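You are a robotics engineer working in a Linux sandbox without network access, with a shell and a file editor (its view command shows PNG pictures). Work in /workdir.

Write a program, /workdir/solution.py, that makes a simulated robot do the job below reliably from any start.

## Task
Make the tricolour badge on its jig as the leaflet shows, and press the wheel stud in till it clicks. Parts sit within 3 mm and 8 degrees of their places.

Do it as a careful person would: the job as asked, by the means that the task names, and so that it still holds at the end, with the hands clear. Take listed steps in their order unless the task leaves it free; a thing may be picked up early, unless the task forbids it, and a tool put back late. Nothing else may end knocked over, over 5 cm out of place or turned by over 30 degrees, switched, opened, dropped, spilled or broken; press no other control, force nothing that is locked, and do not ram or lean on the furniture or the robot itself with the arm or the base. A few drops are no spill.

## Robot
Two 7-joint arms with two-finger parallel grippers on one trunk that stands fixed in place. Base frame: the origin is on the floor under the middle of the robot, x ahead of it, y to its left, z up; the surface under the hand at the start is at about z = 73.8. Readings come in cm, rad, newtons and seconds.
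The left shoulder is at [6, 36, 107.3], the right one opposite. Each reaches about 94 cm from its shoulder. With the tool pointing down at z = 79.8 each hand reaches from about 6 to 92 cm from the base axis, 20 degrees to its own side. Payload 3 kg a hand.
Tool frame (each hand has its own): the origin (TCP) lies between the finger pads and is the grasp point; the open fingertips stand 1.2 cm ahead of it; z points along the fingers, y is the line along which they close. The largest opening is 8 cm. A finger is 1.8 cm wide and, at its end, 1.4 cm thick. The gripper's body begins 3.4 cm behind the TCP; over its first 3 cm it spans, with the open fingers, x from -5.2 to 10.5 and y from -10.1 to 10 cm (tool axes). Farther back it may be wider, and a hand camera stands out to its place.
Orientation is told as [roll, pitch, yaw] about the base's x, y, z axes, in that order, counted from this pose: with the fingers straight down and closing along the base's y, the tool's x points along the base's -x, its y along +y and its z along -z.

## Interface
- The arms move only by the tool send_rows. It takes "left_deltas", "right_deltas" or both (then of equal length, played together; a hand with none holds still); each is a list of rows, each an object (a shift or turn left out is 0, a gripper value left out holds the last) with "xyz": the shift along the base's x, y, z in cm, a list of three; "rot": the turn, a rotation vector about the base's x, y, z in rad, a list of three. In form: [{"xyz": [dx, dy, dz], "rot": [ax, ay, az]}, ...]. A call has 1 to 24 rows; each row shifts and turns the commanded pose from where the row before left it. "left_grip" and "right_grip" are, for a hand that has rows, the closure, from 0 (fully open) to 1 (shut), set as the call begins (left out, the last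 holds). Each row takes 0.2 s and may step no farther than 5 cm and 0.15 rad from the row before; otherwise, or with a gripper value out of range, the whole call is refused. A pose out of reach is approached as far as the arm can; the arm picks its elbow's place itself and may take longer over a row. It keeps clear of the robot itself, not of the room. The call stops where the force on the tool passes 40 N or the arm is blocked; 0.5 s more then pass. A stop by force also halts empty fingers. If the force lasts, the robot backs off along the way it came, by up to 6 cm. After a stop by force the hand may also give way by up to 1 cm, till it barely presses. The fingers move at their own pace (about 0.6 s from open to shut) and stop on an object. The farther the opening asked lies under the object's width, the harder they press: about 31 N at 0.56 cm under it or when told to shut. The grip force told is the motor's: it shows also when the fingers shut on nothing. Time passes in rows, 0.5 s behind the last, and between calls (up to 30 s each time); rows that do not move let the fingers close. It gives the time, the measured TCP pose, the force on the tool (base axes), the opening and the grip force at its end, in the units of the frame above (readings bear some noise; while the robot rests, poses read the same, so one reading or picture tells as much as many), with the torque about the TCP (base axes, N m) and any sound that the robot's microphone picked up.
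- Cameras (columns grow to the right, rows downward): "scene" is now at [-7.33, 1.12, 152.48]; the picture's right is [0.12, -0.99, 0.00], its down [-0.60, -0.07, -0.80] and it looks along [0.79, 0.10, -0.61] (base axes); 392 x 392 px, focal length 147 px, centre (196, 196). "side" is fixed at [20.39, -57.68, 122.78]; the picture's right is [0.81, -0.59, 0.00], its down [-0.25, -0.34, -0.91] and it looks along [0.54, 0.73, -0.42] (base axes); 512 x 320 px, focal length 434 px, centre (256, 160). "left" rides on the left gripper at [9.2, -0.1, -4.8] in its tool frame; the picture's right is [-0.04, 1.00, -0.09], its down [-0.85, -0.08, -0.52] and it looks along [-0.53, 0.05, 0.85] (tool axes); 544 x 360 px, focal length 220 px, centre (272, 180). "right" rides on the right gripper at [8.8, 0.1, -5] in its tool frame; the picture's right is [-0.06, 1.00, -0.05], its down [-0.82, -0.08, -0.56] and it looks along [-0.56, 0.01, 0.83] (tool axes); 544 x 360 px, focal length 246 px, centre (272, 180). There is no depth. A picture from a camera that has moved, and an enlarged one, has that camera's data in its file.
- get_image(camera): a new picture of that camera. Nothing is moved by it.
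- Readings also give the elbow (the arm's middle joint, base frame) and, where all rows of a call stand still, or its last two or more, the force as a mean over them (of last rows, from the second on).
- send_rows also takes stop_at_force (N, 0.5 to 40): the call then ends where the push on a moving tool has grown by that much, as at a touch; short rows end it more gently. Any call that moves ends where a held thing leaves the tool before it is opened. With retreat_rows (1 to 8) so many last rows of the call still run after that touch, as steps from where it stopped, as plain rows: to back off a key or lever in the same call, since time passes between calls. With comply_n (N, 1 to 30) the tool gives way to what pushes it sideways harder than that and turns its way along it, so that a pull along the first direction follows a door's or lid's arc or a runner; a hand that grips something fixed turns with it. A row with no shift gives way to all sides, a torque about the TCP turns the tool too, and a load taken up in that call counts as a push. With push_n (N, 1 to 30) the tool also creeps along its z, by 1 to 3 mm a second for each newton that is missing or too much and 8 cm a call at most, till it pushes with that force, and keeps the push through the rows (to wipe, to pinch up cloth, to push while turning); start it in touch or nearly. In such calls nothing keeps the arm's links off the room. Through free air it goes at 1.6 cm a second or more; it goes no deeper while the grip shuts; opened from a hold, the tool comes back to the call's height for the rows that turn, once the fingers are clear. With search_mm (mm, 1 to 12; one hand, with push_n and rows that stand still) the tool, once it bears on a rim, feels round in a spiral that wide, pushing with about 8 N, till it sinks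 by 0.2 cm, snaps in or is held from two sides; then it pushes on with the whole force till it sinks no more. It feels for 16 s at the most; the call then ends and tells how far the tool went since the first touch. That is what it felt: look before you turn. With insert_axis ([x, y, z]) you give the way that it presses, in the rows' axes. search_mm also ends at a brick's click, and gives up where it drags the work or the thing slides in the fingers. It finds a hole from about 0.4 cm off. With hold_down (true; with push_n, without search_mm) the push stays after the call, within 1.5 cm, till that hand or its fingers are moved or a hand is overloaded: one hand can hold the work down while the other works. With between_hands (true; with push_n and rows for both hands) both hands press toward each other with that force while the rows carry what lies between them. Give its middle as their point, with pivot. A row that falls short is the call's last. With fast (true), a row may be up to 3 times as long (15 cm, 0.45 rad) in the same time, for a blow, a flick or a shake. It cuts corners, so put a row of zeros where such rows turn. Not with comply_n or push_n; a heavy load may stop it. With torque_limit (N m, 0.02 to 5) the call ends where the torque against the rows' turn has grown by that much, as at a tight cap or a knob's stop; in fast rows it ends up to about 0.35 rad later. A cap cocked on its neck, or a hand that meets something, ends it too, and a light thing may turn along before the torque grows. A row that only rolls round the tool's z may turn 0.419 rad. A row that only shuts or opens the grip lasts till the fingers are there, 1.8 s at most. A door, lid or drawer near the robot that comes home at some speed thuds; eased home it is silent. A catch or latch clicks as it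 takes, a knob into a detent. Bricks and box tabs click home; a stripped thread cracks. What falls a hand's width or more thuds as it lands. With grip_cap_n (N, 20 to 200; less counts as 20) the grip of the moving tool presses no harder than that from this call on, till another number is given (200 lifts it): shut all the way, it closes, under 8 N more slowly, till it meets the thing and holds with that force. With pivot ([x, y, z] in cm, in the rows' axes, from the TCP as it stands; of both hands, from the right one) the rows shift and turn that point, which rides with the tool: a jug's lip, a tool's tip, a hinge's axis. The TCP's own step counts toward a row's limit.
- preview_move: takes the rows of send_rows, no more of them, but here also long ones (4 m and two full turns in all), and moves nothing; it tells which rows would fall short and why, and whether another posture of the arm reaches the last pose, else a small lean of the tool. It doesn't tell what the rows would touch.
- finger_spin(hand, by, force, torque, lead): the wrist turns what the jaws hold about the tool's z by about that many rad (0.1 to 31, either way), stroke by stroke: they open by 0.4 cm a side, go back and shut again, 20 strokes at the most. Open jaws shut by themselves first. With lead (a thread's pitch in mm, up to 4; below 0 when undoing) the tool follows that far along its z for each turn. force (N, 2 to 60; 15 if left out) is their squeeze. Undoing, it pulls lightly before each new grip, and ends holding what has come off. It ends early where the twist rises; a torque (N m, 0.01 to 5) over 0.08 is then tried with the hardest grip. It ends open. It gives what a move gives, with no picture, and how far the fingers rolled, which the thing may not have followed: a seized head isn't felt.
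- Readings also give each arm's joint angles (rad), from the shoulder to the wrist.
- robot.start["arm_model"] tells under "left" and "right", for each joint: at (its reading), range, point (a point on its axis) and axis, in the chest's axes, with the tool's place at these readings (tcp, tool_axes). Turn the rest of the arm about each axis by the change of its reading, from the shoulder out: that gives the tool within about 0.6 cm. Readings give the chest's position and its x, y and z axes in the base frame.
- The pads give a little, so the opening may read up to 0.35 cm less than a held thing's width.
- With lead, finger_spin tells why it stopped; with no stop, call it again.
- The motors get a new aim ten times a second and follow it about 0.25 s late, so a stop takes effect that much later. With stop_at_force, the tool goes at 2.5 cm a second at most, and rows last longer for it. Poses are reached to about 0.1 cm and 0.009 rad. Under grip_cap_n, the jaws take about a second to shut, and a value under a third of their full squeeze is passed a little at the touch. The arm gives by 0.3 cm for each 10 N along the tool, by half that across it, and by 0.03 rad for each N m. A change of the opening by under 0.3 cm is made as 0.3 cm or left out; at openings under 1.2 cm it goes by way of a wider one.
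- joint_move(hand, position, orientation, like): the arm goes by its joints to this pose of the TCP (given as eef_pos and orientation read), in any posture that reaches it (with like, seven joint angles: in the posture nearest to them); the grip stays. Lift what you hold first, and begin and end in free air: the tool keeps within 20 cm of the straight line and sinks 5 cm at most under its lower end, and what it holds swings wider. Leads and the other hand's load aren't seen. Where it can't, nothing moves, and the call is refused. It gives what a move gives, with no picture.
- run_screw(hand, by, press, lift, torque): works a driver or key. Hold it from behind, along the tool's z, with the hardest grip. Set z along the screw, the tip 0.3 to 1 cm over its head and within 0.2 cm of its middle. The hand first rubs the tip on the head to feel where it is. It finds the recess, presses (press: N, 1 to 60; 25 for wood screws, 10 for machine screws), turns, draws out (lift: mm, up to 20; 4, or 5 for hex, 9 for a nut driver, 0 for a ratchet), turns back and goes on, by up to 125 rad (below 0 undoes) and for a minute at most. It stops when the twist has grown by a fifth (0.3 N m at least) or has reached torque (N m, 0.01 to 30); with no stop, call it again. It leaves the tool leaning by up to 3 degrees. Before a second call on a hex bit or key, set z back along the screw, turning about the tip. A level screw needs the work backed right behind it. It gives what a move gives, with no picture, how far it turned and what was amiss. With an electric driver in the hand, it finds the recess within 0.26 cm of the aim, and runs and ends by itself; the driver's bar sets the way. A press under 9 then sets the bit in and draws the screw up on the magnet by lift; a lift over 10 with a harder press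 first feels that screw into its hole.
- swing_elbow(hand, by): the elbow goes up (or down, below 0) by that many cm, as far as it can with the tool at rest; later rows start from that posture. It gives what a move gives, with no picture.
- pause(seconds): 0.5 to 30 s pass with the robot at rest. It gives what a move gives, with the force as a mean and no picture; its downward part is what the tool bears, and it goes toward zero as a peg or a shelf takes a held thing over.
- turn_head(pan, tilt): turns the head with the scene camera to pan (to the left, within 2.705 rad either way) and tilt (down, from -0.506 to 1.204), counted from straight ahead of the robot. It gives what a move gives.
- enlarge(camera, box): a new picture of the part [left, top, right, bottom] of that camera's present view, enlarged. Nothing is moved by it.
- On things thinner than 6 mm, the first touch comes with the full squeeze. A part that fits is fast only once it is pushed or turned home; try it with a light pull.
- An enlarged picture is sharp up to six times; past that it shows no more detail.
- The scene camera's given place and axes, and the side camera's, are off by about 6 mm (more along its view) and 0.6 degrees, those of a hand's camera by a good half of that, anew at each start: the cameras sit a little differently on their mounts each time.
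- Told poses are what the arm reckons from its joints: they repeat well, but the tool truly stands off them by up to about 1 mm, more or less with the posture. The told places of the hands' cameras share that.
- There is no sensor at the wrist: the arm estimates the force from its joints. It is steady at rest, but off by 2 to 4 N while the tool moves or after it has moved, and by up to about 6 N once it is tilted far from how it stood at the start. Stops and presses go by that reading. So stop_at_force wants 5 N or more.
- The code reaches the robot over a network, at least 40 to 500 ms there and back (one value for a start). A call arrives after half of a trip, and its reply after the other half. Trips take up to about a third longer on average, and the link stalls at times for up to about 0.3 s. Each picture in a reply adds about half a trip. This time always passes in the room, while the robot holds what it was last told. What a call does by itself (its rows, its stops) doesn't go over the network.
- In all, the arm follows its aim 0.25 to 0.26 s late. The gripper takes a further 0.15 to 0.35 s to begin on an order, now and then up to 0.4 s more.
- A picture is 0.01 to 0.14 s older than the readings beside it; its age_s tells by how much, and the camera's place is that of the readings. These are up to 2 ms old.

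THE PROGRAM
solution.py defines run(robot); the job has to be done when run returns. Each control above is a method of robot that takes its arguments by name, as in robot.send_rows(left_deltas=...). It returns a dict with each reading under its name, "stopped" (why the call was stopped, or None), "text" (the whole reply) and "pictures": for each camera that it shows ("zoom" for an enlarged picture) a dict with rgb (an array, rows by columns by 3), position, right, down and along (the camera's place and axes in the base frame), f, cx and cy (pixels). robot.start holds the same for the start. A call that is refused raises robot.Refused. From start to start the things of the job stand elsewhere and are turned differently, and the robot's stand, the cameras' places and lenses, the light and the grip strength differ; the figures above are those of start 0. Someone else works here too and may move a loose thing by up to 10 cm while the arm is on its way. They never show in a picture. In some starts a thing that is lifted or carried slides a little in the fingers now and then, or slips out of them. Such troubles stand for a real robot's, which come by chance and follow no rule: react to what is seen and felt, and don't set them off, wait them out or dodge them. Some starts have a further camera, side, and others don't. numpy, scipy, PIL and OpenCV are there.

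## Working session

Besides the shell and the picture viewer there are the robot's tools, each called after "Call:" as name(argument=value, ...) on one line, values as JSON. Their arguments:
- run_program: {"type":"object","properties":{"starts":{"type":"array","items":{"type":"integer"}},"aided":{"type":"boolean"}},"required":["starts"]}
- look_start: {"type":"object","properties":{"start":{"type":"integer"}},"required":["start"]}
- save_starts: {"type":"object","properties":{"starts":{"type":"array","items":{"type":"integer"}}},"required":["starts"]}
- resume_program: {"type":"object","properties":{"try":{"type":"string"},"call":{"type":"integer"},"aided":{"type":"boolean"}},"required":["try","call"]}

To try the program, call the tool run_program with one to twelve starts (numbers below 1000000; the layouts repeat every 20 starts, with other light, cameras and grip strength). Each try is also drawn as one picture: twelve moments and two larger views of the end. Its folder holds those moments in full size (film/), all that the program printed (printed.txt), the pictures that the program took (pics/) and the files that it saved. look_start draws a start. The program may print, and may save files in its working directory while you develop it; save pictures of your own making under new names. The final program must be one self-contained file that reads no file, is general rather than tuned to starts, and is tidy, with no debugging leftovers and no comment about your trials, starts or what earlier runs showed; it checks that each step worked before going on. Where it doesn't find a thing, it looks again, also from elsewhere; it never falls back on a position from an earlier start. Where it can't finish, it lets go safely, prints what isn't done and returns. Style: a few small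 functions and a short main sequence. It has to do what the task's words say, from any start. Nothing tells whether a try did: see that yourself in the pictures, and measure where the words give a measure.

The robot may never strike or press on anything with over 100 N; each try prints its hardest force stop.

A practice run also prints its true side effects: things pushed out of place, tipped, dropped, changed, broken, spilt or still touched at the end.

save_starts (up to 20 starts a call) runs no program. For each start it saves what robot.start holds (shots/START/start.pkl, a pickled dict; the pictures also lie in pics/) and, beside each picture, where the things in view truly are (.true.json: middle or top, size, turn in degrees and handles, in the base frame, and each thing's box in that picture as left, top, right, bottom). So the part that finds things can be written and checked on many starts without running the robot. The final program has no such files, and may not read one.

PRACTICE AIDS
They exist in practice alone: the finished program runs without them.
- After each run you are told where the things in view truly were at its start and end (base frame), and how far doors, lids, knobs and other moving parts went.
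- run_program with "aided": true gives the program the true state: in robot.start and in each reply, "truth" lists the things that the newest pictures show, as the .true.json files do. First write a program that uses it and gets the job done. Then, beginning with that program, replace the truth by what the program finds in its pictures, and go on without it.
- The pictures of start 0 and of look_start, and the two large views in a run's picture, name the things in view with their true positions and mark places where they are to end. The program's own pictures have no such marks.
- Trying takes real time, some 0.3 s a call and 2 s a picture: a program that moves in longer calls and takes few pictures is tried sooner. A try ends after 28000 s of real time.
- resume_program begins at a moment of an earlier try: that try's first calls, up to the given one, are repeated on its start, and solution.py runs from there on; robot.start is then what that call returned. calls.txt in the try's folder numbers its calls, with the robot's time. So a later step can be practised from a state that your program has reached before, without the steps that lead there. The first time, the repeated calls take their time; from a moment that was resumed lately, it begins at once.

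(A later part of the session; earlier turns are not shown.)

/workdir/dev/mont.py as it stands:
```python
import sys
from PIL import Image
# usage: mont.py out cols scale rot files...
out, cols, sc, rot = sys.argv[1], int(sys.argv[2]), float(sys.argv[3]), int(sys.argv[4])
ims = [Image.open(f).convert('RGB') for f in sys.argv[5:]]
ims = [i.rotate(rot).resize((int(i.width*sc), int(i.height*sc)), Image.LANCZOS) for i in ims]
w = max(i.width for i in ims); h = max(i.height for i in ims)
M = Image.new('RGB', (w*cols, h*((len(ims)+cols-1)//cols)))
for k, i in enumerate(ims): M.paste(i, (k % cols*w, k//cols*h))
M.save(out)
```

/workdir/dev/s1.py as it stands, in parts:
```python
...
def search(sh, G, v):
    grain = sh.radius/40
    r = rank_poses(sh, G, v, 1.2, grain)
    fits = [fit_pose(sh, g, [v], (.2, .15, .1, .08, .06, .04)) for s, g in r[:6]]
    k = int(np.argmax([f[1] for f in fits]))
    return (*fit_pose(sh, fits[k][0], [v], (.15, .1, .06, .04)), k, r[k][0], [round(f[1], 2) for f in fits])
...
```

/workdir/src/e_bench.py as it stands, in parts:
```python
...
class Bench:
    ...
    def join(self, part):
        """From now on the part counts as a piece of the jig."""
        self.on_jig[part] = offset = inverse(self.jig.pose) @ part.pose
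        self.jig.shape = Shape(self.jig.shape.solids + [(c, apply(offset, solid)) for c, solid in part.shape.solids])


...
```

Call:
run_program(starts=[22,24], aided=true)

```text
start 22: the program ran to its end; ended at 663 s after 398 calls; force stops 0; side effects: none; picture: runs/010_start22/film.png
truly, at the start (base frame, cm): badge back middle [83.3, 26.1, 74.4], turned -84.0 degrees; badge tail middle [67.1, 12.0, 75.3], turned 97.0 degrees; badge tail middle [67.0, 21.8, 75.3], turned -92.0 degrees; badge tail middle [67.0, 16.9, 75.3], turned -81.0 degrees; pleated fan middle [66.6, -15.8, 75.5], turned -96.0 degrees; pleated fan middle [73.4, -16.5, 75.5], turned -96.0 degrees; pleated fan middle [80.1, -17.3, 75.5], turned -136.0 degrees; large rosette middle [62.2, -29.3, 74.9], turned -127.0 degrees; small rosette middle [73.9, -26.2, 75.3], turned -96.0 degrees; wheel stud middle [62.2, -18.7, 74.5], turned -147.0 degrees; tail board middle [71.7, 16.9, 74.2], turned -90.0 degrees; rosette board middle [73.0, -21.3, 75.2], turned -96.0 degrees; badge jig middle [70.7, -0.5, 75.5], turned -96.0 degrees
truly, at the end (base frame, cm): badge back middle [75.1, -1.0, 77.2], turned -96.0 degrees; badge tail middle [68.6, 2.8, 77.2], turned -110.0 degrees; badge tail middle [67.7, -0.2, 77.2], turned -96.0 degrees; badge tail middle [68.0, -3.3, 77.2], turned -82.0 degrees; pleated fan middle [74.4, -3.0, 77.9], turned 147.0 degrees; pleated fan middle [74.8, 1.1, 77.9], turned 24.0 degrees; pleated fan middle [78.2, -1.3, 77.9], turned -96.0 degrees; large rosette middle [50.6, 0.0, 74.0], turned -128.0 degrees; small rosette middle [73.9, -26.2, 75.3], turned -96.0 degrees; wheel stud middle [62.2, -18.7, 74.5], turned -99.0 degrees
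stop_at_force': 8} -> [50.55 -0.26 75.28] F [0.4, 0.8, 2.0] gap 6.44  
     feel error [-0.   -0.01  0.02 -0.14 -0.04  0.01]
     [369] t=600.6 right 1 rows {'grip_cap_n': 20, 'right_grip': 1.0} -> [50.53 -0.26 75.28] F [0.6, -0.7, 1.5] gap 5.35  
  #126 insert/check_hold large rosette: [0.57] [75.79 -0.95 80.84] tilt 0.8 yaw 6.7 d [-0.05  0.08 -0.02]
  #127 check_hold/check_jig jig: [0.34 0.33] NONE [75.86 -0.98 76.88] tilt 0.2 yaw -5.9 d [ 0.01  0.02 -0.02]
large rosette: the jig isn't where it was; trying again
     [373] t=610.0 right 1 rows {'grip_cap_n': 20, 'right_grip': 1.0} -> [75.75 -1.28 82.24] F [-1.1, 1.0, 1.1] gap 5.35  
     [375] t=616.0 right 10 rows {'stop_at_force': 8} -> [50.7  -0.24 75.39] F [2.0, -0.2, 1.0] gap 5.35  
     feel error [ 0.04  0.03 -0.03  0.02 -0.28 -0.01]
     [376] t=617.5 right 1 rows {'grip_cap_n': 20, 'right_grip': 0.2562500000000001} -> [50.7  -0.25 75.4 ] F [2.0, 0.0, 1.1] gap 5.94  
  #128 turns_up_seated/find large rosette: [0.6] [50.66 -0.01 73.99] tilt 0.0 yaw 0.2 d [-0.11 -0.04 -0.03]
PLAN [383] large rosette right cost 0.82 grip [-0.1  -0.18  1.33] w 5.5 c 0.80 pick [50.56 -0.19 75.32  0.15 -0.09  1.05] place [75.69 -1.2  79.7   0.14 -0.11  0.94] real 657
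     [385] t=635.5 right 1 rows {'grip_cap_n': 20, 'right_grip': 0.1875} -> [50.59 -0.21 80.27] F [-0.1, -0.6, 1.2] gap 6.44  
  #129 move_part/pick large rosette: [0.7] [50.77 -0.07 73.91] tilt 0.0 yaw 0.1 d [ 0.11 -0.06 -0.07]
     [388] t=638.9 right 8 rows {'stop_at_force': 8} -> [50.73 -0.25 75.34] F [-1.3, 0.8, -0.3] gap 6.44  
     feel error [ 0.07  0.01  0.09  0.03 -0.2  -0.11]
     [389] t=640.6 right 1 rows {'grip_cap_n': 20, 'right_grip': 1.0} -> [50.73 -0.24 75.37] F [-0.2, -1.1, 0.0] gap 5.35  
  #130 insert/check_hold large rosette: [0.57] [75.96 -0.88 80.88] tilt 1.1 yaw -6.2 d [ 0.15  0.04 -0.05]
  #131 check_hold/check_jig jig: [0.37 0.37] NONE [75.9  -0.99 76.89] tilt 0.1 yaw -5.9 d [ 0.05  0.   -0.01]
large rosette: the jig isn't where it was; trying again
     [393] t=649.5 right 1 rows {'grip_cap_n': 20, 'right_grip': 1.0} -> [75.81 -1.15 82.35] F [-0.2, 1.5, -0.3] gap 5.35  
     [395] t=655.7 right 11 rows {'stop_at_force': 8} -> [50.62 -0.19 75.53] F [-0.1, -0.8, 3.7] gap 5.35  
     feel error [ 0.07  0.02 -0.04  0.15  0.03 -0.18]
     [396] t=656.7 right 1 rows {'grip_cap_n': 20, 'right_grip': 0.2562500000000001} -> [50.61 -0.17 75.55] F [-0.8, 1.4, 2.7] gap 5.94  
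Not done: the large rosette isn't in its place.
real 686 cpu 109

start 24: the program ran to its end; ended at 715 s after 415 calls; force stops 0; side effects: none; picture: runs/010_start24/film.png
truly, at the start (base frame, cm): badge back middle [75.9, 34.5, 76.5], turned 42.0 degrees; badge tail middle [61.9, 25.2, 76.8], turned -83.0 degrees; badge tail middle [64.3, 35.1, 76.8], turned -105.0 degrees; badge tail middle [63.0, 29.6, 76.8], turned -109.0 degrees; pleated fan middle [62.4, -8.4, 77.0], turned -74.0 degrees; pleated fan middle [68.9, -6.5, 77.0], turned -74.0 degrees; pleated fan middle [75.5, -4.7, 77.0], turned -74.0 degrees; large rosette middle [58.9, -20.2, 75.5], turned 84.0 degrees; small rosette middle [70.1, -17.7, 76.4], turned -23.0 degrees; wheel stud middle [80.3, -19.6, 76.0], turned 162.0 degrees; tail board middle [67.3, 29.3, 75.7], turned -100.0 degrees; rosette board middle [70.4, -11.1, 76.7], turned -74.0 degrees; badge jig middle [67.3, 8.7, 77.0], turned -83.0 degrees; flag middle [73.1, 62.9, 76.7], its own corners [[70.8, 55.1, 75.3], [67.1, 64.6, 74.9], [67.2, 71.1, 74.9], [82.9, 60.1, 75.0]], 36% lying open
truly, at the end (base frame, cm): badge back middle [71.7, 9.2, 78.7], turned -83.0 degrees; badge tail middle [64.6, 11.4, 78.7], turned -97.0 degrees; badge tail middle [64.3, 8.3, 78.7], turned -83.0 degrees; badge tail middle [65.3, 5.4, 78.7], turned -69.0 degrees; pleated fan middle [70.9, 11.2, 79.4], turned 34.0 degrees; pleated fan middle [74.7, 9.7, 79.4], turned -83.0 degrees; pleated fan middle [71.4, 7.1, 79.4], turned 161.0 degrees; large rosette middle [72.1, 9.3, 79.8], turned 87.0 degrees; small rosette middle [47.1, -0.1, 75.5], turned -54.0 degrees; wheel stud middle [80.3, -19.6, 76.0], turned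 165.0 degrees; tail board middle [67.3, 29.3, 75.7], turned -100.0 degrees; white t-shirt middle [76.7, -46.3, 78.7], its own corners (two of the hem, then the upper outer ends) [[76.3, -40.1, 75.4], [77.1, -46.4, 75.4], [67.6, -50.8, 75.3], [84.2, -41.0, 75.3]], the middle of its top edge [76.9, -55.4, 75.6], 19% lying open
.11]
     [385] t=646.4 left 8 rows {'stop_at_force': 8} -> [47.27 -0.14 76.6 ] F [1.2, 0.9, 1.7] gap 4.66  
     feel error [-0.01 -0.   -0.03  0.08  0.3  -0.11]
     [386] t=648.3 left 1 rows {'grip_cap_n': 20, 'left_grip': 1.0} -> [47.3  -0.17 76.61] F [1.2, 1.2, 0.9] gap 3.63  
  #131 insert/check_hold small rosette: [0.57] [72.31  9.43 83.02] tilt 0.3 yaw 7.5 d [ 0.1  -0.03 -0.08]
  #132 check_hold/check_jig jig: [0.32 0.32] NONE [72.33  9.33 78.25] tilt 0.5 yaw 7.4 d [ 0.05 -0.12 -0.19]
small rosette: the jig isn't where it was; trying again
     [390] t=658.0 left 1 rows {'grip_cap_n': 20, 'left_grip': 1.0} -> [72.23  9.43 84.42] F [0.5, -0.8, -0.3] gap 3.63  
     [392] t=664.5 left 11 rows {'stop_at_force': 8} -> [47.13 -0.05 76.99] F [2.0, 1.0, -0.8] gap 3.56  
     feel error [ 0.03 -0.05 -0.01  0.2   0.05 -0.25]
     [393] t=665.7 left 1 rows {'grip_cap_n': 20, 'left_grip': 0.48} -> [47.12 -0.06 76.99] F [2.0, 1.0, -0.7] gap 4.16  
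  #133 turns_up_seated/find small rosette: [0.34 0.63] [47.02 -0.05 75.42] tilt 0.0 yaw 8.4 d [-0.17  0.   -0.16]
PLAN [400] small rosette left cost 0.30 grip [0.   0.   1.35] w 3.7 c 0.30 pick [47.02 -0.05 76.77  0.    0.    0.15] place [72.29  9.43 81.96  0.    0.01  0.13] real 680
     [402] t=687.5 left 1 rows {'grip_cap_n': 20, 'left_grip': 0.4125} -> [47.01  0.02 81.78] F [0.4, 0.8, 0.6] gap 4.66  
  #134 move_part/pick small rosette: [0.68] [47.06 -0.08 75.3 ] tilt 0.0 yaw 9.0 d [ 0.05 -0.03 -0.13]
     [405] t=691.0 left 8 rows {'stop_at_force': 8} -> [47.03 -0.08 76.7 ] F [0.7, 0.4, -0.3] gap 4.66  
     feel error [-0.03 -0.    0.05  0.1   0.13  0.33]
     [406] t=692.3 left 1 rows {'grip_cap_n': 20, 'left_grip': 1.0} -> [47.03 -0.07 76.7 ] F [0.8, 0.4, -0.3] gap 3.63  
  #135 insert/check_hold small rosette: [0.58] [72.32  9.43 82.94] tilt 0.4 yaw 7.3 d [ 0.09  0.02 -0.1 ]
  #136 check_hold/check_jig jig: [0.34 0.35] NONE [72.14  9.29 78.25] tilt 0.0 yaw -2.2 d [-0.15 -0.16 -0.19]
small rosette: the jig isn't where it was; trying again
     [410] t=702.3 left 1 rows {'grip_cap_n': 20, 'left_grip': 1.0} -> [72.2   9.42 84.42] F [2.2, 1.2, 0.1] gap 3.62  
     [412] t=708.4 left 10 rows {'stop_at_force': 8} -> [47.04 -0.08 77.06] F [1.5, 0.8, 0.6] gap 3.62  
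     feel error [-0.01 -0.08 -0.03  0.15  0.25  0.16]
     [413] t=709.7 left 1 rows {'grip_cap_n': 20, 'left_grip': 0.47250000000000003} -> [47.06 -0.07 77.04] F [1.5, 1.3, 0.9] gap 4.22  
Not done: the small rosette isn't in its place.
real 711 cpu 97
```

```bash
cd /workdir && cat > dev/brief.py <<'E'
import sys, re, glob
# one line per step
for d in sorted(glob.glob(f'/workdir/runs/{sys.argv[1]}*')):
    print('==', d.split('/')[-1]); out = []; line = ''; js = ''
    for l in open(d+'/printed.txt'):
        l = re.sub(' +', ' ', l.strip()).replace('[ ', '[')
        m = re.match(r'#(\d+) (\S+) ([a-z ?]+): \[([^]]*)\] (NONE)?', l)
        if l.startswith('PLAN'):
            out.append(line); p = re.match(r'PLAN (\[\d+\] .*?) cost (\S+)', l); line = f'{p[1]} c{p[2]}' if p else l
        elif m:
            s = max(map(float, m[4].split())); last = m[2]
            if m[5]: line += f' #{int(m[1])}NONE({m[3]} {s})' if 'survey' not in m[2] or s > .33 else ''
            elif m[3] == 'jig': js = s
            else:
                who = m[2]
                if 'pick' in who or 'find' in who or s < .45: line += f' #{int(m[1])}:{s}'
        elif l.startswith('rel'):
            v = [float(x) for x in re.findall(r'-?\d+\.\d*', l)]
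            if v[2] < .75 or 'stud' in line and v[2] < 3 or 'on_seat' in who: line += f" {'S' if 'on_seat' in who else 'i'}({v[0]:.2f},{v[1]:.2f},{v[2]:.2f}|{(v[3]**2+v[4]**2)**.5:.0f},{v[5]:.0f}|j{js})".replace('0.', '.')
        elif l.startswith('SEAT'): line += ' OK' if 'True' in l else ' NOTSEATED'
        elif 'STOP' in l or 'sound' in l or 'click' in l or 'thud' in l:
            if l[0] == '[': line += ' ' + l.split()[0] + ('stop' if 'as was asked' in l else re.sub(r'.*hand\): ', '', l)[:50] if 'STOP' in l else '') + (l[l.rfind("['"):] if "']" in l else '')
            else: out.append(line); line = l
        elif 'trying again' in l: line += ' !! ' + l[:-14].split(': ')[-1][:50]
        elif l.startswith(('Not done', 'real', 'Traceback', 'File')) or 'Error' in l: out.append(line); line = l
        elif l.startswith('preview'): line += ' pv'
        elif l.startswith('calibrated'): line += ' cal' + l.split()[2]
    out.append(line)
    if len(sys.argv) > 2: out = [o for o in out if re.search(sys.argv[2], o)]
    print('\n'.join(out))
E
python dev/brief.py 010 | cut -c1-250 | awk '!/rosette (right|left).*isn/ || c++<2'; python dev/mont.py /tmp/m.png 2 1 0 runs/010_start22/o127.jpg runs/010_start22/o131.jpg runs/010_start24/o132.jpg runs/010_start24/o136.jpg
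```

```text
== 010_start22
 cal0.47 cal0.39
[31] back left c0.86 #17:0.63 i(-.05,-.04,.06|0,-0|j.61) S(-.05,-.04,.02|0,-0|j.81) OK
[50] green tail left c0.00 #26:0.63 i(-.06,-.00,.09|5,0|j.66) S(.03,.04,-.02|0,0|j.62) OK
[69] white tail left c0.02 #35:0.7 i(-.02,-.02,.10|4,-0|j.68) S(.00,-.03,.08|0,-0|j.61) OK pv pv
PLAN none orange tail
[90] orange tail left c4.46 #44:0.8 pv
[96] orange tail right c1.52 #45:0.74 i(.03,-.01,.08|5,0|j.54) S(.03,-.01,.07|0,0|j.6) OK
[115] fan right c1.00 #54:0.69 i(.03,-.05,.14|0,0|j.53) S(-.01,-.03,.02|0,0|j.58) OK
[134] fan right c1.65 #63:0.67 i(.03,.03,.15|0,-0|j.56) S(-.01,.00,.02|0,0|j.55) OK
[153] fan right c1.67 #72:0.72 i(-.03,-.03,.18|0,-0|j.5) S(-.03,.03,.06|0,-0|j.42) OK
[172] large rosette right c0.82 #81:0.7 #87NONE(jig 0.34) !! the jig isn't where it was #88:0.55
[195] large rosette right c0.82 #89:0.72 #91NONE(jig 0.36) !! the jig isn't where it was #92:0.56
Not done: the large rosette isn't in its place.
real 686 cpu 109
== 010_start24
 cal0.4 cal0.46
[29] back left c1.64 #15:0.63 i(-.01,.05,.13|0,0|j.72) S(.01,.05,.01|0,0|j.67) OK
[48] green tail left c0.66 #24:0.68 i(.03,.06,.16|5,0|j.59) S(.06,.06,.00|0,0|j.59) OK
[67] white tail left c0.10 #33:0.71 i(-.01,-.01,.09|5,-0|j.66) S(-.01,-.01,.09|0,-0|j.59) OK
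[86] orange tail left c0.05 #42:0.62 i(.01,-.05,.19|5,-0|j.66) S(.02,-.05,.03|0,-0|j.58) OK
[105] fan left c0.65 #51:0.67 i(.00,.03,.08|0,0|j.56) S(.02,.09,-.05|0,0|j.6) OK
[124] fan left c0.70 #60:0.69 i(.00,-.03,.15|0,0|j.61) S(.02,-.02,-.03|0,0|j.58) OK
[144] fan right c1.86 #69:0.7 i(-.03,.04,.13|0,0|j.66) S(.03,-.02,-.07|0,-0|j.52) OK
[164] large rosette left c0.79 #78:0.7 i(.03,-.08,.10|0,-0|j.58) S(-.07,-.05,.03|0,0|j.48) OK
[360] small rosette left c0.33 #127:0.65 #128NONE(small rosette 0.3) !! it doesn't show in the fingers #129:0.62
Not done: the small rosette isn't in its place.
real 711 cpu 97
```

View /tmp/m.png

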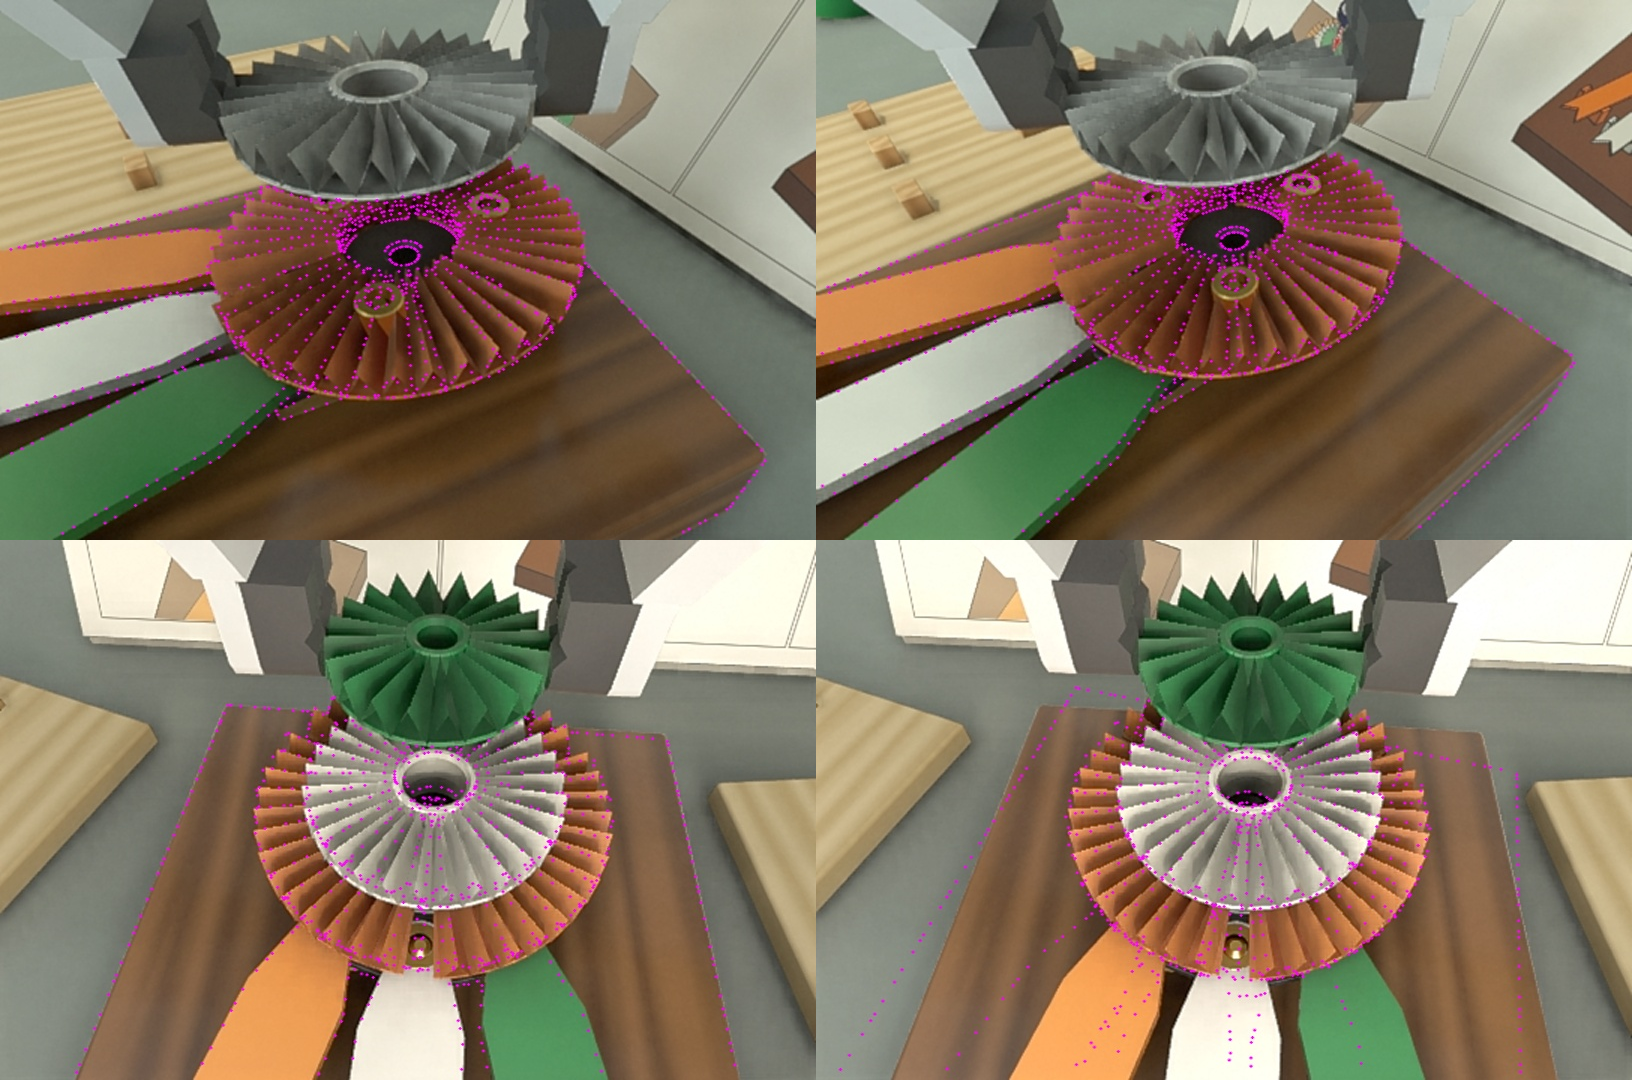

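```bash
cd /workdir && R=runs/010_start24; python dev/mont.py /tmp/m.png 3 0.7 0 $R/o068.jpg $R/o075.jpg $R/o077.jpg $R/o080.jpg $R/o086.jpg $R/o128.jpg; python dev/brief.py 010_start24 small | cut -c1-200
```

```text
== 010_start24
[184] small rosette right c1.18 #87:0.71 #93NONE(jig 0.34) !! the jig isn't where it was #94:0.63
[208] small rosette left c0.33 #95:0.64 #97NONE(jig 0.35) !! the jig isn't where it was #98:0.63
[226] small rosette left c0.33 #99:0.66 #101NONE(jig 0.35) !! the jig isn't where it was #102:0.62
[246] small rosette left c0.31 #103:0.66 #105NONE(jig 0.35) !! the jig isn't where it was #106:0.62
[264] small rosette left c0.33 #107:0.65 #109NONE(jig 0.35) !! the jig isn't where it was #110:0.62
[284] small rosette left c0.33 #111:0.66 #113NONE(jig 0.36) !! the jig isn't where it was #114:0.63
[304] small rosette left c0.33 #115:0.67 #117NONE(jig 0.34) !! the jig isn't where it was #118:0.62
[324] small rosette left c0.33 #119:0.66 #121NONE(jig 0.36) !! the jig isn't where it was #122:0.63
[342] small rosette left c0.31 #123:0.68 #125NONE(jig 0.34) !! the jig isn't where it was #126:0.62
[360] small rosette left c0.33 #127:0.65 #128NONE(small rosette 0.3) !! it doesn't show in the fingers #129:0.62
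[380] small rosette left c0.30 #130:0.67 #132NONE(jig 0.32) !! the jig isn't where it was #133:0.63
[400] small rosette left c0.30 #134:0.68 #136NONE(jig 0.35) !! the jig isn't where it was
Not done: the small rosette isn't in its place.
```

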